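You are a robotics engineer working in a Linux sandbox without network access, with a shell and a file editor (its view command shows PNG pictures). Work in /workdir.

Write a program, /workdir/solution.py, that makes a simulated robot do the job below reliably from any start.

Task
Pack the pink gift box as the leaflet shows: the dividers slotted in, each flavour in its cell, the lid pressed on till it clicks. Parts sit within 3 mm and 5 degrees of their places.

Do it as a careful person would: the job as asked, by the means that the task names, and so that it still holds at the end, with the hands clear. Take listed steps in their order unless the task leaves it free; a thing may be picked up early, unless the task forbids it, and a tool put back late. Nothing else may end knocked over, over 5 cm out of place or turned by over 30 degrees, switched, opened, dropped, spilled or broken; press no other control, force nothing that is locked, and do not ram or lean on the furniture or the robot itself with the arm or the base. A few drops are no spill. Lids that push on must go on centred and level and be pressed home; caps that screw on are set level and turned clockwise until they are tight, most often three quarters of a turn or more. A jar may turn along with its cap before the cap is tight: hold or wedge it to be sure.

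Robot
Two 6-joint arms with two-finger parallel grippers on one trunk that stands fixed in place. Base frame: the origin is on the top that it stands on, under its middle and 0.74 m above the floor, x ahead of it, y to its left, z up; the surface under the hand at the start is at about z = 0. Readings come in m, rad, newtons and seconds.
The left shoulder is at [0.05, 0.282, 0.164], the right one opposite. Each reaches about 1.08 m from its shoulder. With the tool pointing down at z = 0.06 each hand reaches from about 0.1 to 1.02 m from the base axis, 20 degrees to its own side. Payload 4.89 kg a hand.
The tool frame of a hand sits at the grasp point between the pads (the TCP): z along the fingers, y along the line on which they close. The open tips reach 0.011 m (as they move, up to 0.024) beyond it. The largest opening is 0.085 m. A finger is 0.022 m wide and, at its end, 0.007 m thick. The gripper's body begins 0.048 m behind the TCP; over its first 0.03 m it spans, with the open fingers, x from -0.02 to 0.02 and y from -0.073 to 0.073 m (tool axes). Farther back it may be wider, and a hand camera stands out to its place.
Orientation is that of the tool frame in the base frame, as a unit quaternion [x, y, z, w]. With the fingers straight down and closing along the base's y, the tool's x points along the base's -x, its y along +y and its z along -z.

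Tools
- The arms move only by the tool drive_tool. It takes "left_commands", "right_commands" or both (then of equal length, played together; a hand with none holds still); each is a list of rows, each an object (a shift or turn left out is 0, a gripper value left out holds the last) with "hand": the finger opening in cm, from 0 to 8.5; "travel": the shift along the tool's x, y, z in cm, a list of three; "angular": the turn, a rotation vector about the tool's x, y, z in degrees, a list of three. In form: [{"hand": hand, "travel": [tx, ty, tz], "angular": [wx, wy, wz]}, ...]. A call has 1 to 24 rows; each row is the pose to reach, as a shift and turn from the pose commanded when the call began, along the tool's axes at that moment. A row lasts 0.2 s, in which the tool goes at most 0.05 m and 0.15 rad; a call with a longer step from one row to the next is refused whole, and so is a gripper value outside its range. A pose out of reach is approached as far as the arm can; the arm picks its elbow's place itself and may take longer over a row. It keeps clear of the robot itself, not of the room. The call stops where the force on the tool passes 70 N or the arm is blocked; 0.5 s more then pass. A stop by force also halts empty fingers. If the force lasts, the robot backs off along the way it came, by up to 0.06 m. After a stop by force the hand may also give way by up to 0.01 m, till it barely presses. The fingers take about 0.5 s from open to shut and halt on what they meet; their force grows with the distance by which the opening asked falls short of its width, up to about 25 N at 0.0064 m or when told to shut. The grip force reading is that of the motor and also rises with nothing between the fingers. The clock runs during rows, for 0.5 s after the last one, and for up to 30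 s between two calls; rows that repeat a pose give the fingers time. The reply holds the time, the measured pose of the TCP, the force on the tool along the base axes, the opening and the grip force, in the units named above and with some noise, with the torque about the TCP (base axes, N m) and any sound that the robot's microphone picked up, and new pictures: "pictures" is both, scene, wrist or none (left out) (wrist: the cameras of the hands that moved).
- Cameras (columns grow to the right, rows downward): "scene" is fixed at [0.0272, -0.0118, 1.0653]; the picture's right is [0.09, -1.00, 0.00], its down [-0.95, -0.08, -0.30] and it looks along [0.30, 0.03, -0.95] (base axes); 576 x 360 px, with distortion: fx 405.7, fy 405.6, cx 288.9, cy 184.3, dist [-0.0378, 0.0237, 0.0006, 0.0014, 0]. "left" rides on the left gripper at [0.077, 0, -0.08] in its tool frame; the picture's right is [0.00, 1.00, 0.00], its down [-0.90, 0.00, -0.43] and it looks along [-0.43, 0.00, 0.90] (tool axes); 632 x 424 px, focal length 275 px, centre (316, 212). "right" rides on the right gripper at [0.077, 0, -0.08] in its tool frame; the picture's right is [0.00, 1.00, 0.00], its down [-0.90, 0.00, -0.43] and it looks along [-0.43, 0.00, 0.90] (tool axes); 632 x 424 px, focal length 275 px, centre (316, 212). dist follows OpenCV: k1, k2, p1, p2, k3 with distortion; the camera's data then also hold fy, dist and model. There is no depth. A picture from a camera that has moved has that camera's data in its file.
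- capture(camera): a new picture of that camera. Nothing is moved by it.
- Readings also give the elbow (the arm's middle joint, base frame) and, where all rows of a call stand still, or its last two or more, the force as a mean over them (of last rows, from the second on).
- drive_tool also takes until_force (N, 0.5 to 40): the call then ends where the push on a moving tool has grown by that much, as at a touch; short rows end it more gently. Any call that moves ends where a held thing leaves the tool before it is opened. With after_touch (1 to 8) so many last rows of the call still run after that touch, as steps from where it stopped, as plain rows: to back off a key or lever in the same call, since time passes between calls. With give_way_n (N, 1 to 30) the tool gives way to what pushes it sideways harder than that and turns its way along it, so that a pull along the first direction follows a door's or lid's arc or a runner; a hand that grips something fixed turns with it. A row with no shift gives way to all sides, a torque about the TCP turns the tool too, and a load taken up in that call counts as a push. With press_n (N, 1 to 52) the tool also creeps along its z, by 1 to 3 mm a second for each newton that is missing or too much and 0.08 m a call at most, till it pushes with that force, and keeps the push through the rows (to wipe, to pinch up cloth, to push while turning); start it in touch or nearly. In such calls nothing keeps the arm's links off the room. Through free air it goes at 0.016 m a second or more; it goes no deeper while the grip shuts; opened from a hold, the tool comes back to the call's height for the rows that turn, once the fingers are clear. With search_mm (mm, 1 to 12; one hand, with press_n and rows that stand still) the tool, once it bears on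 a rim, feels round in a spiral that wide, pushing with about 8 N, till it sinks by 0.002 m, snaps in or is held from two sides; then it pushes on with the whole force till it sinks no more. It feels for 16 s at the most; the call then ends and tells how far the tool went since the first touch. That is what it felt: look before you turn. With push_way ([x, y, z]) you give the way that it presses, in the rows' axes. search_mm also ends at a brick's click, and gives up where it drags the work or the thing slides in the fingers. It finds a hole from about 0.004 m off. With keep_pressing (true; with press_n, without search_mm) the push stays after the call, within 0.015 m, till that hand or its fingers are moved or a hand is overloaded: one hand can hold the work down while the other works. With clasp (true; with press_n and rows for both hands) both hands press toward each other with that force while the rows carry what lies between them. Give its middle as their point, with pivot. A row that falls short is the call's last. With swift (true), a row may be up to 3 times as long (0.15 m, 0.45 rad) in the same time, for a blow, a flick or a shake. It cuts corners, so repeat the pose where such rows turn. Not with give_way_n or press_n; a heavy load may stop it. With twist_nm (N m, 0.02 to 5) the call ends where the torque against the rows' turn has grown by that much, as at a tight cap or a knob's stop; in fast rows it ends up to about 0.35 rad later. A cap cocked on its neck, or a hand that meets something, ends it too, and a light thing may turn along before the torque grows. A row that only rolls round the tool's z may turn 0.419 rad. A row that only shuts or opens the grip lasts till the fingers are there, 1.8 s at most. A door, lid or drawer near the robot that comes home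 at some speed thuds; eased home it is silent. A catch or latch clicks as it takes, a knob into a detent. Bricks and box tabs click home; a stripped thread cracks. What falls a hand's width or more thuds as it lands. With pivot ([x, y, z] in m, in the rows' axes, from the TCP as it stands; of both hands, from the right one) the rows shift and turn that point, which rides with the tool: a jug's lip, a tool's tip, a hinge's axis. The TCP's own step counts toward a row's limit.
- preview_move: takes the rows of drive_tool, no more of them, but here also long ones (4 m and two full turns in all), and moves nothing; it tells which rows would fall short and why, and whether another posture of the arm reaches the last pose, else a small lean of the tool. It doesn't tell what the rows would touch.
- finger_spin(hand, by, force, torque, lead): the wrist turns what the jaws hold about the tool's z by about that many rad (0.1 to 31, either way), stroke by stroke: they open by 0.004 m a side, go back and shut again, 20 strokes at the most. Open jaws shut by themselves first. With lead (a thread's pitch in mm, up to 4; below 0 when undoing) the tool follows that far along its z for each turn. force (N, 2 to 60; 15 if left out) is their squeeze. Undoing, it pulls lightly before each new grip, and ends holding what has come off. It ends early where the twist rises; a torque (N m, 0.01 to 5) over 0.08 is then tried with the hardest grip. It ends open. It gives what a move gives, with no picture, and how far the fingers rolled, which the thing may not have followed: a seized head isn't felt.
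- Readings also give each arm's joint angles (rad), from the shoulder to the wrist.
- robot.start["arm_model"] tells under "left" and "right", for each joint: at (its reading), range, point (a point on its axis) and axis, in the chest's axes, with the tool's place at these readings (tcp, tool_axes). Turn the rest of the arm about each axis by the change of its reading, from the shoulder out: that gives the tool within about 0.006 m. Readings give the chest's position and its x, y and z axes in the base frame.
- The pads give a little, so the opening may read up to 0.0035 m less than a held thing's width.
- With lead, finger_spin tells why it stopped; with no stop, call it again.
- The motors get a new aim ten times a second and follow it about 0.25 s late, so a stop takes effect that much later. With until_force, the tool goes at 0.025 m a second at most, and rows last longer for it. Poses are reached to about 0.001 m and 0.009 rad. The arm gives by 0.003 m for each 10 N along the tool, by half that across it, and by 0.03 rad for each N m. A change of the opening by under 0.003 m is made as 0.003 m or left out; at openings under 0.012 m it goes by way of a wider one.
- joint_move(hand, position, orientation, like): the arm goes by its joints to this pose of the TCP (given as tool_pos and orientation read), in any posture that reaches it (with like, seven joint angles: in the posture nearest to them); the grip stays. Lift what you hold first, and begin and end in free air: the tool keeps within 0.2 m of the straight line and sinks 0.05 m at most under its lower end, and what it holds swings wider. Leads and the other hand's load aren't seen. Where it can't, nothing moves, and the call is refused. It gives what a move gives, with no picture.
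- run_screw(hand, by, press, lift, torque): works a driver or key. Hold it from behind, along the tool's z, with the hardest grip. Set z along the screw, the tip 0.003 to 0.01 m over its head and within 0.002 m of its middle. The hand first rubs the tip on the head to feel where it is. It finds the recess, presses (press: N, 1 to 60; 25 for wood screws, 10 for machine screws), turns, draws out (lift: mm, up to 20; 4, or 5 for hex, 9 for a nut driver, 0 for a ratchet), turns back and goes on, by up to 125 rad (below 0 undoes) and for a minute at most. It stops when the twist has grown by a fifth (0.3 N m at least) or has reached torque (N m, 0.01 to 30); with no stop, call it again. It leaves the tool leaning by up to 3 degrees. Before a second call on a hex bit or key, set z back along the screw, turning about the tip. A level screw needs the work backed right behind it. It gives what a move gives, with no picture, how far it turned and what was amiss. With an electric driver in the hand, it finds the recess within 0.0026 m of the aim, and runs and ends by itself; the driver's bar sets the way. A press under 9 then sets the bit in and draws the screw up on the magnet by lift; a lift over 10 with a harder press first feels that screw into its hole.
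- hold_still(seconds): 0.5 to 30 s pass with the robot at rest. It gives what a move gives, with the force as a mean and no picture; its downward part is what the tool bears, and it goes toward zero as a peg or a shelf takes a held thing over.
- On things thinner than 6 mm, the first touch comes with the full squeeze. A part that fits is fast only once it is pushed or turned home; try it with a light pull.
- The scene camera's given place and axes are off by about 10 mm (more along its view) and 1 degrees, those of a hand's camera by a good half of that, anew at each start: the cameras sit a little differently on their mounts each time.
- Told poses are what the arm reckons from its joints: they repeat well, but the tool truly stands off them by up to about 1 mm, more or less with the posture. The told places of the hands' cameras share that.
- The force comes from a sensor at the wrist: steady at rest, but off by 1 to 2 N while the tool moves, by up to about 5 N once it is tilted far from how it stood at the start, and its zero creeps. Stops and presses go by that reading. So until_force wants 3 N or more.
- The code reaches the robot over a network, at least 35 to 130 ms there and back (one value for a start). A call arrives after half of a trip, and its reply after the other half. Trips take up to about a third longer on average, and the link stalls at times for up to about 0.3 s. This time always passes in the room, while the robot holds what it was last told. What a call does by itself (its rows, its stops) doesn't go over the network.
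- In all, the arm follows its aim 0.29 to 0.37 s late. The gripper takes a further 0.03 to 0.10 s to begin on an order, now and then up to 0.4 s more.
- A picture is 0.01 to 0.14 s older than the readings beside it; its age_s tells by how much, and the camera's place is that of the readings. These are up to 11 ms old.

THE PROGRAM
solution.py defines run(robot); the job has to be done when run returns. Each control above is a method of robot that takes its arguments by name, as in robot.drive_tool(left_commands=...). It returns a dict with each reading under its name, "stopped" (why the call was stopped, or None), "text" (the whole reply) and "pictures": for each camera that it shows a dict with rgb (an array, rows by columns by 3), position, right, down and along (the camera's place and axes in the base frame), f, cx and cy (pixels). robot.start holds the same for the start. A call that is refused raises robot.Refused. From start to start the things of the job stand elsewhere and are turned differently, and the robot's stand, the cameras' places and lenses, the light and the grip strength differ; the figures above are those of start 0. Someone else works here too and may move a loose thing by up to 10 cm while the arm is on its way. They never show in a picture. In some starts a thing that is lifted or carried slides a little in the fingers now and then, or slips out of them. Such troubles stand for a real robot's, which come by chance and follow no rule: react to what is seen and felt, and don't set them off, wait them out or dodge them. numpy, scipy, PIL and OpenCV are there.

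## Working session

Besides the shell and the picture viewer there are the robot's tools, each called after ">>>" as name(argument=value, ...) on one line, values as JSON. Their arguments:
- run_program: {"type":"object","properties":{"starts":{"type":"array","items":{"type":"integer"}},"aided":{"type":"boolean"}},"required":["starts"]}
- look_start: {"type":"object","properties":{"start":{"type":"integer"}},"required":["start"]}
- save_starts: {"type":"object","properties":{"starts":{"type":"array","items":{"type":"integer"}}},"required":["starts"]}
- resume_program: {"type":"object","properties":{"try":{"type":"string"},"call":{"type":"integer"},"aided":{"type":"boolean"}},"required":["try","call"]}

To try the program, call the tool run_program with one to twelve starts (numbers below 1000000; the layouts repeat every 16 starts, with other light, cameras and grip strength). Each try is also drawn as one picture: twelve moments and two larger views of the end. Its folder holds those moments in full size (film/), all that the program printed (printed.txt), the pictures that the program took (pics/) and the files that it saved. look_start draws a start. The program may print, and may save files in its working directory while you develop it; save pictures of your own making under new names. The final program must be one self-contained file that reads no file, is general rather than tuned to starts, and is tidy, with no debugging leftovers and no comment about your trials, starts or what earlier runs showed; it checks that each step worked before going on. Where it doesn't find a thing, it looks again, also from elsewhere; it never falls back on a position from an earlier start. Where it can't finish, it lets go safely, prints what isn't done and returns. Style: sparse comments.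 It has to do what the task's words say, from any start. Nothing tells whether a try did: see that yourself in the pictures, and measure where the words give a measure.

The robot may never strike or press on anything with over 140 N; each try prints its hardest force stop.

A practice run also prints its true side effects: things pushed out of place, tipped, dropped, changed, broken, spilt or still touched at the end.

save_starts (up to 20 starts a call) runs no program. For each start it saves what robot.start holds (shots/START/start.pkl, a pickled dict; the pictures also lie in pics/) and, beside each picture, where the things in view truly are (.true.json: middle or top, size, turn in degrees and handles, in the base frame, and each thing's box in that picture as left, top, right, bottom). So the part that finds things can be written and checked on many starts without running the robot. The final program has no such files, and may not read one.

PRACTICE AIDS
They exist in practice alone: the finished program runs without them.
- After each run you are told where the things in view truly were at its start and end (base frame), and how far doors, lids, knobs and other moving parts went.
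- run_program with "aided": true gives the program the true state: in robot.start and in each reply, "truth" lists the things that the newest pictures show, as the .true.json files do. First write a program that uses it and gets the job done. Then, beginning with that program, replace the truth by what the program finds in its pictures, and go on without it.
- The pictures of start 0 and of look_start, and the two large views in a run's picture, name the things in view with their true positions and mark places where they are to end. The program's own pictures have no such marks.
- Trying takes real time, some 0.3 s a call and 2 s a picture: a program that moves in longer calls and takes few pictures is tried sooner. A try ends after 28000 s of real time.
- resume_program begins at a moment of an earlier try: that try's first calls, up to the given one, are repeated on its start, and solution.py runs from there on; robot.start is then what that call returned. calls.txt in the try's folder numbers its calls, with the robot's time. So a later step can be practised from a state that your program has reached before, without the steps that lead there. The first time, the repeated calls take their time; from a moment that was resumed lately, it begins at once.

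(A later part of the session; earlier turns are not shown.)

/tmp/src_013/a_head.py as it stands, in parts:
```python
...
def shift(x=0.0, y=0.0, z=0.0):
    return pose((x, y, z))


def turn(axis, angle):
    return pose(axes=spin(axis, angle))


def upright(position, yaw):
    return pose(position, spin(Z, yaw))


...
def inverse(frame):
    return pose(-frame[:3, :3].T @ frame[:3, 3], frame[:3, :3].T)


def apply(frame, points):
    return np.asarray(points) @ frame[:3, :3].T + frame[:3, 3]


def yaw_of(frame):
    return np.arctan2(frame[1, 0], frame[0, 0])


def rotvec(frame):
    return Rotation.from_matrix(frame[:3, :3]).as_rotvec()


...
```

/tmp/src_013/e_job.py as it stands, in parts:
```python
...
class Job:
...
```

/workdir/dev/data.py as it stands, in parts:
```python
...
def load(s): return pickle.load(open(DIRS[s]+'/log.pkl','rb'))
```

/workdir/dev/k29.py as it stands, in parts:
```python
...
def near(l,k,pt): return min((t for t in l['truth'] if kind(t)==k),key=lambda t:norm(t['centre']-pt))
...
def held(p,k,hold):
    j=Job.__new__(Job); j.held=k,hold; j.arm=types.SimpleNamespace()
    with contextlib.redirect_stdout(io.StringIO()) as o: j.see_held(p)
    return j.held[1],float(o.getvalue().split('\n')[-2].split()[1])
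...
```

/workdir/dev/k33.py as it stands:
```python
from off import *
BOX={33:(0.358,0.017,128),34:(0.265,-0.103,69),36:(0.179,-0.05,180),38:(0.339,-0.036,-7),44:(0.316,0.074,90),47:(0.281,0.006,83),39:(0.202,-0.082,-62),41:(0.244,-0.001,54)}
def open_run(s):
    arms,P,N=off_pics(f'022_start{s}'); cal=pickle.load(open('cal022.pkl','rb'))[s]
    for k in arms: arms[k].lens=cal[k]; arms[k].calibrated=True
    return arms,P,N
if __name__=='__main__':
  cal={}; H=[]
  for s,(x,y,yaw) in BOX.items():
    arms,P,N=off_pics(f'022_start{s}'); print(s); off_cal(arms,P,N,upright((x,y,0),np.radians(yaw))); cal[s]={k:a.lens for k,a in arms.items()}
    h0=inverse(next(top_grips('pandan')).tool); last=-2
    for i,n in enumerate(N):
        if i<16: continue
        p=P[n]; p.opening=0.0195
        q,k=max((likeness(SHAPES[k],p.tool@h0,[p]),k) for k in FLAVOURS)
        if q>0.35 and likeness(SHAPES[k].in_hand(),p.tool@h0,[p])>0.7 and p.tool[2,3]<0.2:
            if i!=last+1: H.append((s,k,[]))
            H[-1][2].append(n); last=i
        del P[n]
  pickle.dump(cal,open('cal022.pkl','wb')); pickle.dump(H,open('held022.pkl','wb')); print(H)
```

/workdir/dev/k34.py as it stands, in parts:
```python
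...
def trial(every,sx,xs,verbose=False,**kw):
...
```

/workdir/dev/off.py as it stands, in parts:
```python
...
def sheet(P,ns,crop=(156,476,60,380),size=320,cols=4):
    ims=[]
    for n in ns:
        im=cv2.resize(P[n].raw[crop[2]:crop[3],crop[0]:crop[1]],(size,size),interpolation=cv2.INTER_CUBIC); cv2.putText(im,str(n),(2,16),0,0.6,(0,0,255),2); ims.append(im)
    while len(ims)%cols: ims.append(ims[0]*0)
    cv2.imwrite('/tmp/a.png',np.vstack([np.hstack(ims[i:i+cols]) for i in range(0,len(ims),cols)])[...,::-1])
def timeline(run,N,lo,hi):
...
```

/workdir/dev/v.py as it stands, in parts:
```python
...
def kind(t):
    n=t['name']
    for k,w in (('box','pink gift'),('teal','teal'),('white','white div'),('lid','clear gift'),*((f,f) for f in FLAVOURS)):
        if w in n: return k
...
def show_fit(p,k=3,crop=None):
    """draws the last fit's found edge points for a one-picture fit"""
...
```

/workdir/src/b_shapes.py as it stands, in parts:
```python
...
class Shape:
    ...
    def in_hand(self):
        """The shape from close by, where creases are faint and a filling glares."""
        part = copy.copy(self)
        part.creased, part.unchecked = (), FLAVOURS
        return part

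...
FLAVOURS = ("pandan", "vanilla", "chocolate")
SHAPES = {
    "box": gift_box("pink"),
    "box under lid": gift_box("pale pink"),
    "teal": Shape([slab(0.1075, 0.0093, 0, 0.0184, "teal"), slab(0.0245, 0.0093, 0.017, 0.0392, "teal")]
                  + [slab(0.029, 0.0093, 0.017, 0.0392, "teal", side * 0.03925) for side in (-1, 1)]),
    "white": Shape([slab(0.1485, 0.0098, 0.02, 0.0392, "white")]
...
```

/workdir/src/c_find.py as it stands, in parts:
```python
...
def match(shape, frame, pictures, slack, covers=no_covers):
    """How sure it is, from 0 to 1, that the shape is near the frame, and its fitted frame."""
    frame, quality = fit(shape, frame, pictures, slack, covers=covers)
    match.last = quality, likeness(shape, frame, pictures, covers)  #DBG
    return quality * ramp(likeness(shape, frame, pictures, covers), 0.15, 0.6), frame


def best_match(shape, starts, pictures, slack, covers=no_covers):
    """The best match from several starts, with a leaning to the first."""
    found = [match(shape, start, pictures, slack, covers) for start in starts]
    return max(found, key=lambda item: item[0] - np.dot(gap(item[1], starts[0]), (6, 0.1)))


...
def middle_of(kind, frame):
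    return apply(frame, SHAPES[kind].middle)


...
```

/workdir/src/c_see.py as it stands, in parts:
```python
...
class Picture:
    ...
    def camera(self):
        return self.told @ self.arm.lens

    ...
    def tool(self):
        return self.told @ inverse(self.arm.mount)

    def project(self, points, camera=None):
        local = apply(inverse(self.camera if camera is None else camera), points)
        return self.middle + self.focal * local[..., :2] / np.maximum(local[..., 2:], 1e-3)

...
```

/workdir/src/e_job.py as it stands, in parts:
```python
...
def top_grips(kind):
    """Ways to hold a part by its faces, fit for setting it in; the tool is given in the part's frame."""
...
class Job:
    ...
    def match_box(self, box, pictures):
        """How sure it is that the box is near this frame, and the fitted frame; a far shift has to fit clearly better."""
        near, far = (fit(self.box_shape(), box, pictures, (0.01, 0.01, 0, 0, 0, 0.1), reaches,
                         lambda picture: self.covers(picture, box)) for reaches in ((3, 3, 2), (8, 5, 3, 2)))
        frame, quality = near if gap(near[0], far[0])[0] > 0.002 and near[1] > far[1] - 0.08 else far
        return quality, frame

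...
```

View /tmp/a.png

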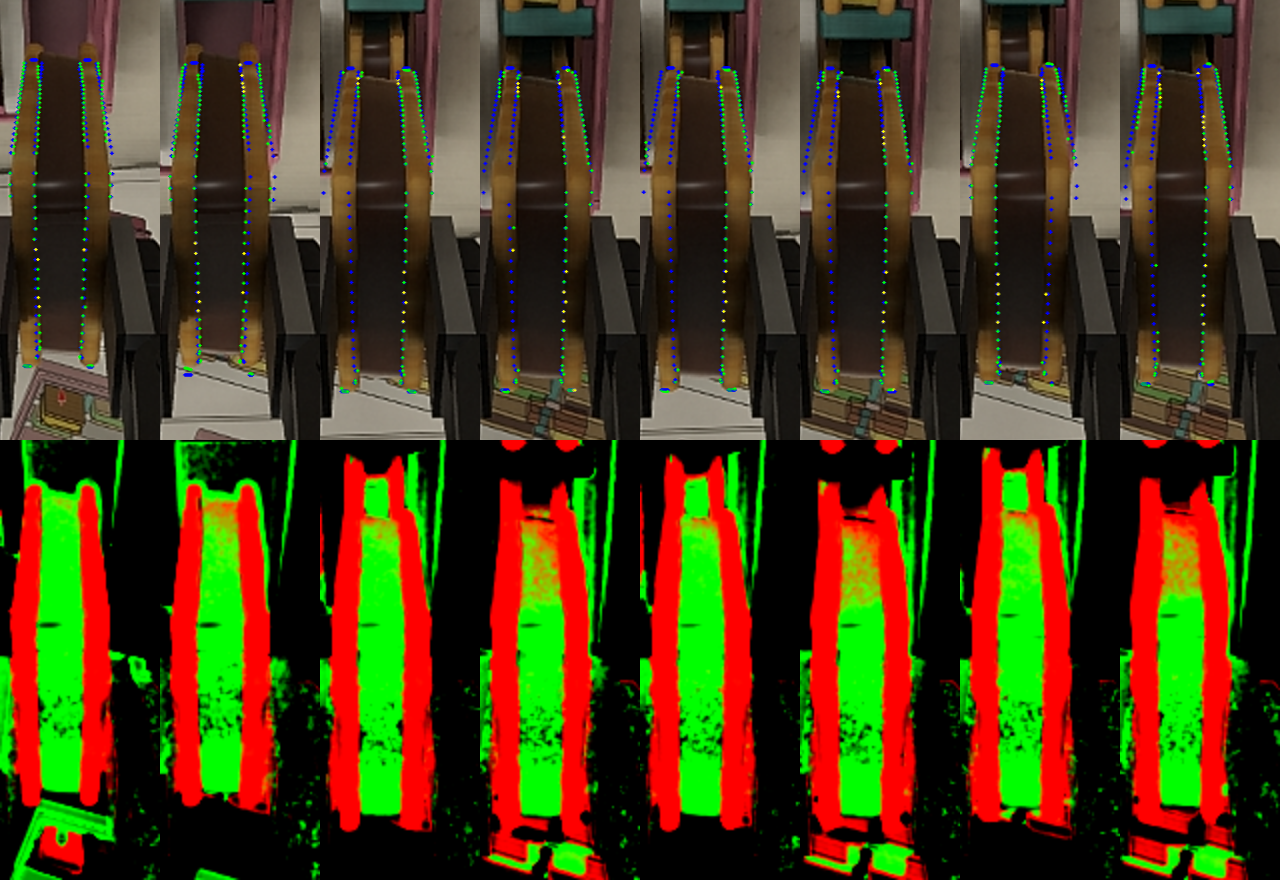

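```bash
cd /workdir/dev && python - <<'EOF'
from k34 import *
for ev in (2,3,4):
    for sx in (0.001,0.0015): trial(ev,sx,(0,))
trial(3,0.001,(0,),zs=(0,0.005),sp=0.012)
EOF
```

```text
2 0.001 (0,) {} truth: mean [ 0.11 -0.05 -0.12  0.83] sd [0.56 0.73 1.39 0.07] worst [ 1.9  1.8 10.7] minq 0.56
    38 x [-0.4 -2.2 -1.8 -1.  -0.9 -1.3 -0.3 -0.7  0.8 -1.8 -0.6 -0.1 -1.7 -1.9 -1.9] minq 0.47
2 0.0015 (0,) {} truth: mean [-0.   -0.05  0.05  0.84] sd [0.63 0.73 0.78 0.06] worst [2.3 1.8 4. ] minq 0.67
    38 x [-3.7 -4.1 -2.2 -1.3 -1.  -1.6 -0.4 -0.7  1.3 -3.5 -3.4 -3.1 -2.2 -2.3 -2.5] minq 0.59
3 0.001 (0,) {} truth: mean [ 0.11 -0.06 -0.12  0.84] sd [0.57 0.73 1.   0.06] worst [1.9 1.8 7.6] minq 0.59
    38 x [-0.4 -0.3 -1.4 -1.1 -0.8 -1.   0.1 -0.6  0.8 -0.7 -0.8 -0.2 -1.2 -1.3 -1.2] minq 0.5
3 0.0015 (0,) {} truth: mean [ 0.02 -0.06  0.05  0.84] sd [0.61 0.73 0.91 0.06] worst [2.4 1.8 5.6] minq 0.66
    38 x [-0.4 -2.8 -2.  -1.  -0.9  0.5 -0.1 -0.7  1.3 -2.2 -2.9 -0.2 -2.4 -2.  -2.1] minq 0.5
4 0.001 (0,) {} truth: mean [ 0.11 -0.05 -0.14  0.84] sd [0.57 0.72 1.33 0.07] worst [ 2.   1.7 10.6] minq 0.57
    38 x [-0.4 -0.6 -0.4 -0.9 -0.8  0.4  0.1 -0.5  0.8 -0.6 -0.8 -0.2 -1.1  0.5 -1. ] minq 0.42
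4 0.0015 (0,) {} truth: mean [ 0.02 -0.05 -0.    0.84] sd [0.56 0.72 0.76 0.06] worst [1.7 1.8 4.8] minq 0.63
    38 x [-0.4 -2.8 -0.5 -1.  -0.9  0.5  0.1 -0.6  1.3 -2.6 -0.6 -0.2 -1.4  0.6  0.7] minq 0.45
3 0.001 (0,) {'zs': (0, 0.005), 'sp': 0.012} truth: mean [ 0.09 -0.06 -0.04  0.84] sd [0.59 0.73 1.07 0.06] worst [2.  1.8 7.6] minq 0.61
    38 x [-0.4 -1.3 -1.3 -1.  -0.8 -0.9  0.1 -0.7  1.1 -0.7 -0.7 -0.3 -0.5 -0.6  0.3] minq 0.45
```

```bash
cd /workdir/dev && cat > k35.py <<'EOF'
from k29 import *
def build2():
    D=[]
    for d in sorted(sum((glob.glob('/workdir/runs/'+a+'*') for a in ('015','016','021')),[])):
        run=os.path.basename(d); L=pickle.load(open(d+'/log.pkl','rb'))
        for i,l in enumerate(L[:-1]):
            if l['name']=='bring' and L[i-1]['name']!='bring' and L[i+1]['name']=='bring' and l['held'][0] not in FLAVOURS:
                n=i+2 if L[i+2]['name']=='bring' else i+1
                D.append(dict(run=run,k=l['held'][0],i=i,step=len(l['packed']),how=L[i-2]['name'],bring=[{**L[j],'loose':None} for j in (i,n)]))
    pickle.dump(D,open('div.pkl','wb'))
if not os.path.exists('div.pkl'): build2()
D=pickle.load(open('div.pkl','rb'))
def errs(p,k,h):
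    F=p.tool@h; m=middle_of(k,F); t=near(p.log,k,m); tb=[t for t in p.log['truth'] if kind(t)=='box'][0]
    c=apply(F,(0,0,0.032)) if k=='lid' else m
    eb=(p.log['box'][:3,3]-tb['centre'])*(1,1,0); s=np.sign(F[:3,0]@p.tool[:3,0])
    dy=(t['yaw']-np.degrees(yaw_of(F))+np.degrees(yaw_of(p.log['box']))-tb['yaw']+90)%180-90
    return [*((t['centre']-c+eb)@F[:3,:3]*1000*(s,s,1)),dy]
if __name__=='__main__':
  R=collections.defaultdict(list)
  for c in D:
    k=c['k']; a,b=map(mk,c['bring']); h0=a.log['held'][1]; h1,q1=held(a,k,h0); h2,q=held(b,k,h1)
    R[k].append(errs(b,k,h0)+errs(b,k,h2)+[q,np.degrees(rotvec(inverse(h0)@h2))[1]])
    print(c['run'],k[:4],c['i'],c['how'][:6],np.array(R[k][-1]).round(1))
  for k in R: print(k,'median',np.median(R[k],0).round(1),'\n   sd',np.std(R[k],0).round(1))
EOF
python k35.py | sort -k2,2 -s | cut -c1-130
```

```text
   sd [0.5 0.8 0.8 0.4 0.6 0.5 1.4 0.5 0.1 0. ]
   sd [0.7 0.7 0.5 0.4 0.5 0.5 0.7 0.4 0.1 0. ]
   sd [1.  1.  1.7 0.5 1.  0.7 0.4 0.5 0.  0. ]
015_start10 lid 105 views [-0.7 -1.1 -0.3 -0.1 -0.6 -1.  -0.2 -0.2  1.   0. ]
015_start13 lid 72 fetch [-0.5 -0.2 -0.8 -0.9 -0.4 -0.5 -0.7 -1.   1.  -0.1]
015_start3 lid 72 fetch [-0.3 -0.2 -0.  -0.7 -0.  -0.4 -0.1 -0.8  1.  -0.1]
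015_start8 lid 85 fetch [-0.3  1.6 -0.7  0.2  0.4  0.5 -0.1  0.   1.   0. ]
016_start0 lid 74 fetch [ 0.2  0.7 -0.2  0.1  0.1  0.1  0.1  0.   1.  -0. ]
016_start11 lid 72 fetch [-2.   0.5 -0.3  0.7 -1.9  0.8  0.   0.8  1.   0. ]
016_start14 lid 74 fetch [-0.3 -1.2 -0.5 -0.2 -0.  -0.5  0.6 -0.1  1.  -0. ]
016_start4 lid 89 fetch [-3.7  1.1 -0.6  0.1 -3.3  0.3  0.2  0.   1.  -0. ]
016_start5 lid 72 fetch [ 0.   0.3 -0.6  0.2  0.2 -0.2 -0.3  0.1  1.  -0. ]
016_start7 lid 74 fetch [-0.4 -2.1 -1.   1.  -0.2 -1.3 -0.7  1.1  1.  -0. ]
016_start9 lid 77 fetch [ 0.2  0.8 -6.9  0.1 -0.1  1.1  0.4  0.1  1.  -0. ]
021_start2 lid 169 look_c [-0.1  0.9  0.1  0.  -0.1  0.4 -0.1 -0.1  1.  -0. ]
021_start6 lid 143 look_c [-0.9  0.  -0.7  0.1 -1.1  0.3 -0.4  0.1  1.  -0.1]
teal median [ 0.4  0.1  0.  -0.1 -0.1 -0.1  0.2 -0.   0.9  0. ] 
white median [ 0.2  0.3  0.4  0.  -0.1  0.  -0.   0.1  1.   0.1] 
lid median [-0.3  0.3 -0.6  0.1 -0.1  0.1 -0.1  0.   1.  -0. ] 
015_start10 teal 18 fetch [-0.1  0.4  0.5 -0.3  0.5  0.5  0.9 -0.2  0.7  0.1]
015_start13 teal 18 fetch [-1.1 -0.3  0.5  1.  -1.2 -0.6  0.1  0.9  0.9  0.1]
015_start3 teal 18 fetch [-0.3 -0.2 -1.1 -0.1 -0.2 -0.5 -1.1 -0.   1.   0.1]
015_start8 teal 18 fetch [ 0.5 -0.2 -0.2  0.1  0.  -0.1  0.2  0.   1.  -0. ]
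016_start0 teal 20 fetch [ 1.6  0.9  0.3 -0.1  1.2  0.4 -0.4 -0.1  0.9  0. ]
016_start11 teal 18 fetch [ 1.8 -0.4 -0.   0.2  0.2 -0.6  0.2  0.2  0.6  0. ]
016_start14 teal 18 fetch [-0.  -0.5  0.1 -0.1 -0.6  0.5  0.2 -0.2  0.9 -0. ]
016_start2 teal 18 fetch [ 0.2  0.5 -0.5  0.1 -0.1 -0.1 -1.4  0.   0.9  0. ]
016_start4 teal 18 fetch [ 0.  -0.7 -0.1 -0.2 -0.7 -0.6 -0.  -0.   1.   0.1]
016_start5 teal 18 fetch [ 0.4  0.9 -0.6  0.2 -0.1  0.4 -1.   0.1  1.   0.1]
016_start7 teal 18 fetch [-0.2 -1.6  0.1 -0.2 -0.4 -1.   0.2 -0.   1.   0. ]
016_start9 teal 18 fetch [ 0.9  0.7  0.5 -0.9  0.2  0.4  0.8 -1.   1.   0.1]
021_start12 teal 18 look_c [ 0.9  0.6  0.  -0.8  0.7  0.9  1.1 -1.1  0.7  0. ]
021_start15 teal 18 look_c [ 1.   0.8  0.8  0.1 -0.1 -0.1  0.8  0.1  0.9  0. ]
021_start2 teal 20 look_c [ 0.9  0.3 -0.9 -0.   0.1  0.4 -0.5 -0.   1.  -0. ]
021_start6 teal 18 look_c [ 0.7 -0.9  0.3  0.  -0.2 -0.7  0.4  0.1  1.   0.1]
015_start10 whit 24 fetch [ 0.1 -0.4  0.6 -0.   0.2 -0.6  0.6  0.1  1.   0.1]
015_start10 whit 35 fetch [-0.4  0.1  0.2 -0.  -0.5  0.  -0.   0.   1.   0.1]
015_start13 whit 24 fetch [-0.8  1.  -0.2 -0.1 -0.2  0.4  1.   0.1  1.   0.1]
015_start13 whit 30 fetch [-0.1  0.2 -0.1 -0.1 -0.2 -0.3  1.1  0.1  1.   0.1]
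015_start3 whit 24 fetch [ 0.7 -0.1 -0.5 -0.1  0.5 -0.2 -1.3 -0.2  1.   0.1]
015_start3 whit 30 fetch [ 0.   0.7  0.  -0.2  0.5  0.6 -1.  -0.3  0.9  0.1]
015_start8 whit 24 fetch [-0.3 -0.5  0.6  0.2 -0.3  0.3 -0.9 -0.5  0.9  0.1]
015_start8 whit 38 hand_o [ 1.6  2.6 -2.  -0.8  1.9  1.3  2.2 -0.7  0.9  0. ]
016_start0 whit 26 fetch [ 0.2 -0.4  0.5 -0.6 -0.1 -0.9  0.  -0.6  1.   0.1]
016_start0 whit 32 fetch [ 0.3  1.4 -0.3 -0.2  0.9  0.2  0.9  0.3  1.   0.1]
016_start11 whit 24 fetch [ 1.   0.4 -0.3  0.8  0.4  0.7 -2.1  0.8  0.8  0.2]
016_start11 whit 30 fetch [ 0.6  0.4  0.2  0.8  0.3  0.5 -0.7  0.9  0.9  0.2]
016_start14 whit 24 fetch [ 0.2 -0.   0.8  0.1 -0.2  0.7  1.3  0.1  1.   0.1]
016_start14 whit 32 fetch [-0.2 -1.1  0.5  1.1 -0.4 -0.3 -0.2  1.   1.   0.1]
016_start2 whit 24 fetch [ 0.6 -0.3  1.4  0.1 -0.1 -0.9 -0.  -0.   0.9  0. ]
016_start2 whit 30 fetch [ 0.5  0.4  0.3 -0.2 -0.4 -0.2 -1.3 -0.3  1.   0.1]
016_start4 whit 24 fetch [ 0.3  1.1  0.7 -0.7  0.  -0.1 -1.7 -0.3  1.   0. ]
016_start4 whit 30 fetch [-0.1  0.9 -0.2  0.3 -0.3  0.1 -1.   0.2  1.  -0. ]
016_start5 whit 24 fetch [ 1.   0.4  1.1  0.2  0.5 -0.1 -0.1  0.   1.   0.1]
016_start5 whit 30 fetch [ 0.3  0.5  0.   0.1 -0.3 -0.2  0.3  0.1  0.9  0.1]
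016_start7 whit 24 fetch [ 0.1 -0.8  1.2 -0.7  0.8  0.4  4.  -1.   0.8  0.1]
016_start7 whit 30 fetch [ 0.8 -1.3  0.4  0.1  0.8 -0.1  1.6 -0.1  0.9  0.1]
016_start9 whit 29 fetch [ 0.   0.4 -2.2  0.1 -0.7  0.6 -2.7 -0.3  0.9  0.1]
016_start9 whit 35 fetch [ 0.   0.7 -0.   0.7 -0.5  0.  -1.3  1.   1.   0.1]
021_start12 whit 24 look_c [-0.6 -0.5  0.7  0.  -0.2 -0.8  2.3  0.1  1.   0.1]
021_start12 whit 35 look_c [-0.   0.8  0.1 -0.1 -0.8  0.9 -1.7 -0.4  0.9  0.1]
021_start15 whit 24 look_c [ 1.1 -0.3  0.4  0.   0.5  0.1 -0.8  0.1  1.   0. ]
021_start15 whit 38 hand_o [ 1.   0.6  0.5  0.1  0.1 -0.2 -1.7  0.1  1.   0.1]
021_start2 whit 30 look_c [ 0.4  0.5  1.7  0.3 -0.2  0.4  0.9  0.3  1.   0.1]
021_start2 whit 41 look_c [-0.5  0.   0.1  0.1 -0.4  0.  -0.1  0.1  1.  -0. ]
021_start6 whit 24 look_c [ 0.4  0.2  0.5  0.1 -0.1  0.5  0.1  0.1  0.9  0.1]
021_start6 whit 35 look_c [-0.2 -0.9  0.5 -0.1 -0.2 -0.3  0.3 -0.2  1.   0.1]
```

```bash
cd /workdir/dev && python - <<'EOF'
from k33 import *
arms,P,N=open_run(39); timeline('022_start39',N,70,410)
ns=[n for n in N if 110<n<400]; print(ns); sheet(P,ns[:30],crop=(136,496,40,400),size=213,cols=6)
arms,P,N=open_run(33); timeline('022_start33',N,70,1000)
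EOF
```

```text
[79/65] 1.4 [82/68] 1.7 4.3 1.4 1.4 1.4 1.9 [93/77] 2.9 [96/79] 2.5 2.4 2.5 2.4 2.4 2.3 2.4 2.4 2.4 1.4 1.4 1.4 1.4 [113/93] 1.3 [116/96] 2.0 1.9 [122/101] 1.4 [125/104] 1.6 4.4 1.4 1.3 1.4 3.2 [135/113] 2.9 [138/115] 2.9 1.8 1.8 1.3 1.8 1.7 1.8 1.6 1.7 2.4 2.2 1.3 2.4 1.8 1.6 1.5 1.8 1.4 1.7 1.3 1.8 1.3 1.5 1.3 1.5 1.5 1.7 1.7 1.8 1.9 1.3 1.5 1.8 1.1 1.4 1.4 1.3 [181/153] 1.3 [184/156] 2.2 1.3 [189/161] 1.3 [193/164] 6.4 4.4 1.6 1.4 1.3 1.2 [203/173] 2.9 [205/175] 2.4 2.4 2.4 2.4 2.3 2.4 2.4 2.3 2.4 1.3 1.4 1.3 1.4 [221/189] 1.4 [224/192] 2.2 5.0 [229/197] 1.3 [232/200] 1.7 4.4 1.3 1.4 1.4 5.0 [242/209] 2.9 [245/211] 3.0 2.0 1.7 1.4 1.8 2.4 1.2 2.0 1.5 1.7 1.3 1.6 1.6 1.7 1.6 1.6 1.5 1.8 1.6 2.0 1.4 1.6 1.4 1.6 1.6 2.2 1.5 2.4 2.0 1.6 1.5 1.5 1.6 1.6 2.1 1.6 1.3 1.6 1.6 2.0 1.6 2.0 1.9 1.8 1.4 1.5 1.3 1.5 1.7 1.9 1.5 1.8 1.4 1.7 1.7 2.0 1.5 1.8 1.3 1.4 1.2 1.8 [314/275] 2.7 [317/278] 2.7 [320/281] 4.4 [324/285] 2.9 [327/287] 2.4 2.4 2.0 1.4 2.3 1.3 1.5 1.9 1.6 1.2 1.8 1.3 1.6 1.4 1.6 1.6 1.7 2.0 1.8 1.4 1.5 1.5 1.4 1.3 1.4 [354/313] 1.4 [357/316] 2.0 1.3 [362/321] 1.4 [365/324] 5.6 4.3 1.4 1.4 1.4 1.1 [375/333] 2.9 [377/335] 2.5 2.3 2.1 1.8 1.5 1.5 2.4 2.3 2.4 2.4 2.3 2.4 1.9 1.4 1.4 1.3 [395/352] 1.3 [398/355] 1.9 5.1 1.3 [405/361] 1.5 [408/364] 1.6 4.4 1.6 1.4 1.3 4.9 1.4
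[113, 116, 122, 125, 135, 138, 181, 184, 189, 193, 203, 205, 221, 224, 229, 232, 242, 245, 314, 317, 320, 324, 327, 354, 357, 362, 365, 375, 377, 395, 398]
[98/83] 1.5 [107/92] 1.5 4.3 1.3 1.3 1.3 [114/98] 2.9 2.6 4.9 3.7 [124/106] 1.3 [127/109] 1.5 4.3 1.3 1.3 1.8 1.1 4.9 2.0 2.5 [142/122] 3.0 [144/124] 2.4 2.3 2.2 2.3 2.3 2.3 2.3 2.2 2.1 1.3 1.3 1.2 [160/137] 1.3 [163/140] 2.1 2.5 [168/145] 1.3 [172/148] 1.6 4.3 1.4 1.3 1.3 2.0 [182/157] 3.0 [184/159] 2.4 2.3 1.8 1.5 1.1 1.7 1.4 1.8 2.3 2.3 2.3 2.3 2.2 2.3 2.3 1.2 1.3 1.2 1.3 [206/179] 1.3 [210/182] 2.2 3.7 [215/187] 1.3 [218/190] 1.6 4.3 1.5 1.2 1.3 3.5 [228/199] 3.0 [230/201] 2.4 1.6 1.7 1.4 1.7 2.2 1.6 1.4 2.3 1.9 1.5 1.6 1.7 1.1 1.7 1.6 1.6 1.4 1.7 1.7 1.7 1.6 1.9 1.6 1.8 1.7 1.8 1.5 2.0 1.6 2.2 1.6 2.5 1.6 2.3 1.2 1.9 1.4 2.1 1.5 2.3 1.7 2.2 1.5 1.8 1.7 1.9 1.5 2.3 1.6 1.2 1.1 4.9 1.9 [292/257] 2.7 [295/260] 2.7 [298/263] 2.5 [302/267] 2.8 [304/269] 1.7 1.7 1.1 1.7 1.5 1.5 2.3 2.3 1.8 1.4 1.3 1.5 1.2 1.5 1.5 1.7 1.1 1.5 1.4 1.7 1.3 1.7 1.2 1.4 1.2 1.7 1.5 2.3 1.3 1.7 1.5 2.1 1.2 2.1 1.0 1.9 1.4 1.6 1.5 2.1 1.2 1.9 1.3 1.7 1.3 1.9 1.4 1.8 1.2 1.2 1.1 4.9 1.9 [363/324] 2.7 [366/327] 2.7 [369/330] 2.5 [374/334] 2.8 1.3 1.1 1.7 3.7 3.5 1.3 1.2 4.5 3.7 3.2 1.3 1.3 2.1 3.7 3.4 1.3 1.3 2.1 3.7 3.5 1.3 1.3 1.2 2.0 1.1 [409/367] 1.3 [412/370] 6.1 4.3 1.3 1.3 1.3 2.1 [421/379] 2.8 [423/381] 2.4 2.2 2.3 2.3 2.3 2.3 2.2 2.3 2.3 1.1 1.3 1.3 1.3 [438/395] 1.2 [441/398] 1.8 2.3 [446/403] 1.3 [450/406] 1.6 4.2 2.0 1.2 1.3 2.3 [459/415] 2.6 [461/417] 2.4 2.3 2.2 1.3 1.6 2.3 2.3 2.3 2.2 2.3 2.3 1.6 1.3 1.2 1.3 [478/433] 1.3 [481/436] 1.8 2.1 [486/441] 1.3 [489/444] 1.6 4.2 1.3 1.3 1.3 2.1 [498/453] 2.6 [501/455] 2.4 2.3 2.3 2.3 2.3 2.2 2.3 2.3 2.3 1.8 1.3 1.3 1.2 [515/469] 1.3 [518/472] 1.8 2.5 [523/477] 1.3 [526/480] 1.6 4.3 2.1 1.3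 1.3 2.1 [536/489] 2.6 [538/491] 2.4 2.2 2.3 2.3 2.3 2.3 2.2 2.3 2.3 2.3 1.3 1.3 1.3 1.2 [554/506] 1.3 [557/509] 1.7 2.1 [562/514] 1.3 [565/517] 1.6 4.2 1.3 1.2 1.1 1.1 1.5 4.9 [575/527] 2.7 [578/530] 2.7 [581/533] 9.9 1.9 [587/538] 1.3 [590/541] 6.0 4.3 2.1 1.3 1.2 2.1 [599/550] 2.6 [601/552] 3.0 2.3 2.3 1.2 1.5 2.3 2.2 2.3 2.3 2.3 2.3 1.7 1.3 1.3 1.3 [618/568] 1.3 [621/571] 4.6 1.3 2.7 [628/578] 1.2 [631/581] 1.6 4.2 1.3 1.6 1.1 1.1 1.5 4.9 [641/591] 2.7 [644/594] 2.7 [648/597] 9.7 1.5 [653/602] 1.3 [656/605] 5.7 4.3 1.3 1.2 1.1 1.1 1.4 4.9 [666/615] 2.7 [669/618] 2.7 [672/621] 9.0 1.5 [678/626] 1.3 [681/629] 5.4 4.3 1.3 1.3 1.2 1.9 1.5 4.9 1.6 [693/641] 2.7 [696/644] 2.7 [699/647] 9.3 2.9 [704/652] 1.3 [707/655] 5.3 4.3 1.2 1.3 1.3 1.4 [717/664] 2.6 [719/666] 2.4 2.2 2.3 2.3 1.2 1.3 1.2 1.7 1.2 1.7 1.5 1.4 1.6 1.4 1.3 1.7 1.3 1.3 1.1 4.9 1.9 [742/689] 2.7 [746/692] 2.7 [749/695] 2.5 [753/699] 2.8 [755/701] 2.4 2.3 2.2 2.3 1.8 1.4 1.5 1.6 1.2 1.7 1.3 1.5 1.2 1.6 1.4 1.4 1.3 1.2 1.1 4.9 1.8 [778/724] 2.6 [781/727] 2.7 [784/730] 2.5 [789/734] 2.8 [791/736] 2.4 2.3 2.3 2.3 1.6 1.5 1.4 1.7 1.4 1.5 1.5 1.5 1.4 1.9 1.6 1.2 1.3 1.3 1.0 4.9 1.9 [814/759] 2.7 [817/762] 2.7 [820/765] 2.7 3.7 4.9 2.7 1.3 1.2 1.3 1.7 1.1 [834/778] 1.3 [837/781] 6.4 4.3 1.2 1.3 1.3 1.7 [846/790] 2.6 [848/792] 2.4 2.3 2.2 2.3 1.1 1.4 1.3 1.7 1.2 1.5 1.2 1.5 1.2 1.5 2.3 2.2 1.5 1.6 2.3 2.3 2.3 2.3 1.8 1.0 1.3 1.3 [876/819] 1.3 [879/822] 1.8 2.1 [884/827] 1.3 [887/830] 1.6 4.2 1.3 1.4 1.1 1.1 1.5 4.9 [897/840] 2.7 [900/843] 2.7 [903/846] 10.2 1.5 [908/851] 1.3 [911/854] 5.7 4.3 2.1 1.3 1.3 2.1 [921/863] 2.6 [923/865] 3.1 2.2 2.3 2.3 2.3 2.2 2.3 2.3 2.3 1.7 1.3 1.2 1.3 [937/879] 1.3 [940/882] 1.9 2.2 [945/887] 1.3 [948/890] 1.5 4.3 1.5 1.3 1.2 2.3 [957/899] 2.0 [959/901] 4.9 1.3 2.3 2.3 2.3 1.3 1.3 1.3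 1.3 1.3 1.2 1.3 1.3 1.3 1.2 1.3 1.3 1.9 1.3 1.2 1.3 [982/923] 1.3 [985/926] 4.5 4.9 1.5
```

View /tmp/a.png

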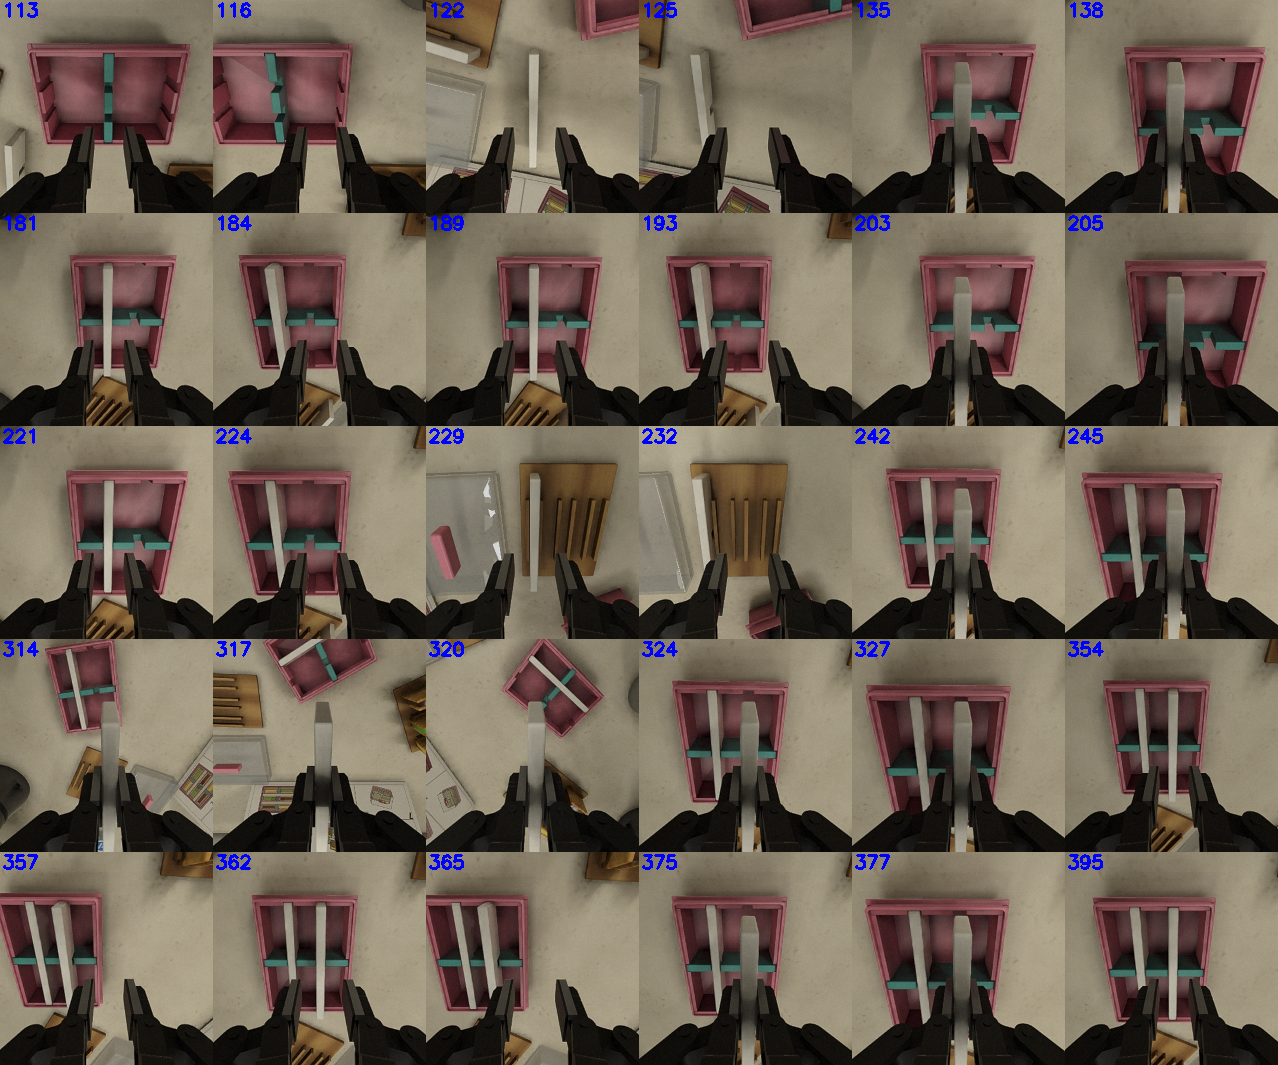

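```bash
cd /workdir/dev && cat > k36.py <<'EOF'
from k33 import *
from k29 import held
def rep(s,groups,k='white',draw_=()):
    arms,P,N=open_run(s); ims=[]
    for g in groups:
        h0=inverse(next(top_grips(k)).tool)
        for n in g: P[n].opening=0.009
        h0=max((h0,h0@turn(Z,np.pi),shift(-0.042)@h0,shift(0.042)@h0),key=lambda h:match(SHAPES[k].in_hand(),P[g[0]].tool@h,[P[g[0]]],(0.002,0.001,0.004,0,0.006,0.01))[0]); h=h0
        for n in g:
            p=P[n]; h,q=held(p,k,h)
            if n in draw_: match(SHAPES[k].in_hand(),p.tool@h,[p],[1e-6]*6); ims.append(show_fit(p,2,(236,396,60,424)))
            s2,f2=best_match(SHAPES[k].in_hand(),[p.tool@turn(Y,a)@h0 for a in (0,0.05,-0.05,0.1,-0.1)],[p],(0.003,0.001,0.006,0,0.1,0.01)); h2=inverse(p.tool)@f2
            j=Job.__new__(Job); j.kind=k; j.held=k,h; j.packed={}; x,y,yaw=BOX[s]; bq,box=j.match_box(upright((x,y,0),np.radians(yaw)),[p])
            rel=inverse(box)@p.tool@h
            print(s,n,'%.2f'%q,((middle_of(k,h)-middle_of(k,h0))*1000).round(1),np.degrees(rotvec(inverse(h0)@h)).round(1),'free %.2f'%s2,((middle_of(k,h2)-middle_of(k,h0))*1000).round(1),np.degrees(rotvec(inverse(h0)@h2)).round(1),'box %.2f'%bq,(box[:2,3]*1000).round(1),np.degrees(yaw_of(box)).round(1),'rel',(rel[:3,3]*1000).round(1),((np.degrees(yaw_of(rel))+90)%180-90).round(1))
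    return ims
if __name__=='__main__':
    ims=rep(39,[(135,138),(203,205),(242,245),(324,327),(375,377)],draw_=(138,245))+rep(33,[(182,184),(228,230),(302,304),(374,),(421,423)],draw_=(230,304))
    cv2.imwrite('/tmp/a.png',np.hstack(ims)[...,::-1])
EOF
python k36.py
```

```text
39 135 0.84 [ 1.1  0.6 -0.7] [-0.   0.  -0.2] free 0.92 [0.1 0.8 3.4] [ 0.   4.3 -0.1] box 1.00 [201.5 -80.7] -62.5 rel [ -1.5 -19.   94.9] -0.2
39 138 0.83 [0.6 0.6 1.6] [ 0.   0.1 -0.2] free 0.93 [0.2 0.8 3.1] [-0.   4.5  0. ] box 1.00 [201.7 -80.7] -62.4 rel [ -0.1 -18.8  59. ] -0.3
39 203 0.95 [-0.3  0.6 -0.3] [-0.   0.  -0.1] free 0.96 [-0.4  0.6  0.1] [ 0.   0.7 -0.1] box 0.99 [200.6 -80.3] -62.0 rel [  1.  -18.4  94.7] -0.3
39 205 0.96 [-0.3  0.6  0.1] [ 0.   0.1 -0.1] free 0.97 [-0.5  0.6  0.9] [ 0.   1.2 -0.1] box 1.00 [200.6 -80.5] -62.0 rel [  0.1 -19.4  59.6] -0.3
39 242 0.88 [ 0.7  0.6 -0.9] [ 0.  -0.  -0.1] free 0.98 [0.1 0.8 1.6] [ 0.  -3.2  0. ] box 0.99 [200.2 -80.6] -62.0 rel [-0.3 17.9 96.4] -0.1
39 245 0.86 [ 1.   0.6 -1.9] [-0.  -0.  -0.2] free 0.97 [0.1 0.7 1.5] [-0.  -3.4 -0. ] box 1.00 [200.8 -80.6] -62.0 rel [-0.7 18.7 62.8] -0.1
39 324 0.86 [ 0.9  0.7 -1.5] [ 0.  -0.  -0.1] free 0.98 [0.1 0.8 2. ] [-0.  -4.2 -0. ] box 1.00 [200.9 -79.2] -61.0 rel [ 0.1 18.  94.9] 0.5
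39 327 0.84 [ 1.1  0.6 -2.2] [-0.  -0.  -0.1] free 0.95 [0.2 0.7 1.3] [-0.  -3.5 -0. ] box 1.00 [200.6 -79.1] -61.1 rel [-0.  18.7 60.1] 0.0
39 375 0.95 [-0.1  0.6 -1.2] [ 0.   0.1 -0.1] free 0.99 [-0.2  0.7 -1. ] [ 0.   1.1 -0.1] box 1.00 [202.5 -81.2] -60.7 rel [-1.  18.7 95.4] -0.2
39 377 0.97 [-0.   0.7 -1.5] [ 0.   0.1 -0.1] free 0.98 [-0.2  0.6 -0.8] [ 0.   1.4 -0.1] box 1.00 [202.7 -81.3] -60.7 rel [ 0.2 19.3 60.1] -0.1
33 182 0.95 [-0.6 -0.1  0.5] [-0.   0.1  0.2] free 0.99 [ 1.  -0.2 -4.7] [-0.  -4.   0.1] box 1.00 [358.  17.] 128.6 rel [ 0.6 18.7 95.5] 0.2
33 184 0.90 [-0.4 -0.1 -0.4] [-0.   0.1  0.2] free 0.99 [ 1.2 -0.3 -5.1] [-0.  -4.4  0.1] box 1.00 [358.1  16.8] 128.6 rel [-0.8 18.5 59.8] 0.1
33 228 0.96 [ 1.4 -0.3 -2.7] [-0.   0.   0.1] free 1.00 [ 0.2 -0.6  2.2] [ 0.   4.8 -0.2] box 1.00 [357.2  16.7] 128.4 rel [ -2.4 -17.6  96.7] 0.4
33 230 0.96 [ 1.4 -0.3 -2.6] [-0.   0.1  0.1] free 0.99 [ 0.2 -0.6  2.3] [ 0.   5.2 -0.2] box 1.00 [357.5  16.7] 128.5 rel [ -0.3 -18.5  60.1] -0.1
33 302 0.97 [ 1.9  0.2 -3. ] [0.  0.1 0.6] free 1.00 [ 0.5 -0.5  4.2] [-0.   7.3 -0.1] box 1.00 [358.4  14.8] 128.2 rel [  0.8 -20.2  95.5] 0.5
33 304 0.97 [ 2.1  0.3 -3.2] [-0.   0.1  0.7] free 1.00 [ 0.5 -0.6  4.4] [-0.   7.8 -0.1] box 1.00 [358.6  15.2] 128.2 rel [ -0.3 -17.7  61.8] 0.2
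33 374 0.97 [ 2.   0.3 -3.2] [-0.   0.1  0.7] free 1.00 [ 0.5 -0.5  4.4] [ 0.   7.5 -0.1] box 0.99 [358.6  16.3] 127.8 rel [ -0.6 -20.   95.6] -0.1
33 421 0.98 [-0.1 -0.3 -0.3] [-0.  -0.1  0. ] free 1.00 [ 0.6 -0.3 -3.1] [0.  1.8 0. ] box 1.00 [358.6  16.2] 127.8 rel [ -0.1 -19.   94.5] -0.0
33 423 0.99 [-0.1 -0.4 -0.5] [ 0.  -0.1  0. ] free 1.00 [-0.4 -0.4  0.1] [ 0.  -1.5 -0. ] box 1.00 [358.5  16.4] 127.8 rel [  0.1 -18.1  60. ] 0.4
```

View /tmp/a.png

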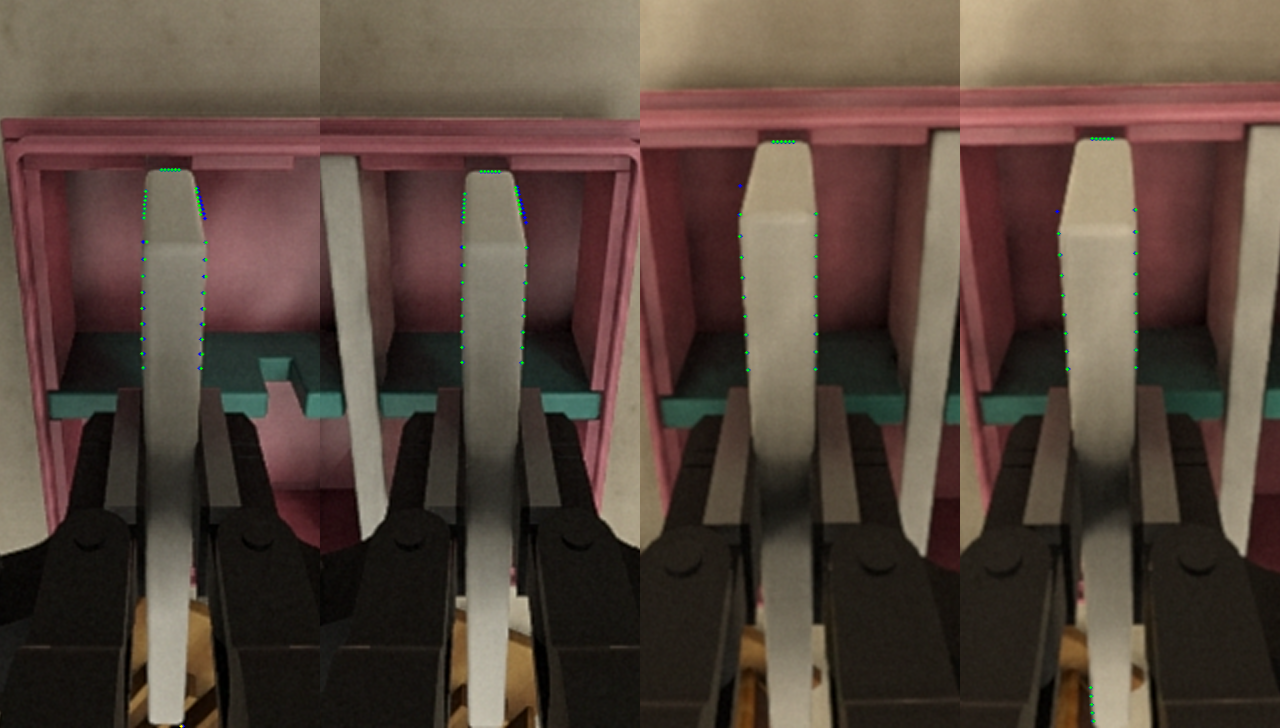

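```bash
cd /workdir/dev && python - <<'EOF'
from k35 import *
ims=[]
for c in D:
    if c['k']=='lid' or c['run'][:3]=='021' and c['k']=='teal': continue
    k=c['k']; b=mk(c['bring'][1]); F=b.tool@b.log['held'][1]; sh=SHAPES[k]
    s=np.sign(apply(inverse(F),b.camera[:3,3])[0]); u,v=b.project(apply(F,(s*sh.size[0]/2,0,sh.top))); u2,v2=b.project(apply(F,(s*sh.size[0]/2,0,0)))
    u0,v0=int(u)-26,int(v)-55
    im=cv2.resize(b.raw[v0:v0+80,u0:u0+53],None,fx=2.2,fy=2.2,interpolation=cv2.INTER_CUBIC)
    for vv in (v,v2): cv2.line(im,(0,int((vv-v0+.5)*2.2)),(10,int((vv-v0+.5)*2.2)),(255,0,0),1)
    ims.append(im); 
    t=near(b.log,k,middle_of(k,F)); print(c['run'][9:],k[0],t['tilt'],end='; ')
while len(ims)%11: ims.append(ims[0]*0)
cv2.imwrite('/tmp/a.png',np.vstack([np.hstack(ims[i:i+11]) for i in range(0,len(ims),11)])[...,::-1])
EOF
```

```text
10 t 0; 10 w 0; 10 w 0; 13 t 1; 13 w 0; 13 w 0; 3 t 1; 3 w 0; 3 w 1; 8 t 0; 8 w 1; 8 w 2; 0 t 0; 0 w 0; 0 w 1; 11 t 1; 11 w 0; 11 w 0; 14 t 1; 14 w 0; 14 w 0; 2 t 1; 2 w 0; 2 w 0; 4 t 0; 4 w 0; 4 w 0; 5 t 1; 5 w 0; 5 w 1; 7 t 0; 7 w 0; 7 w 0; 9 t 0; 9 w 2; 9 w 0; 12 w 1; 12 w 0; 15 w 0; 15 w 0; 2 w 0; 2 w 1; 6 w 0; 6 w 0; 
```

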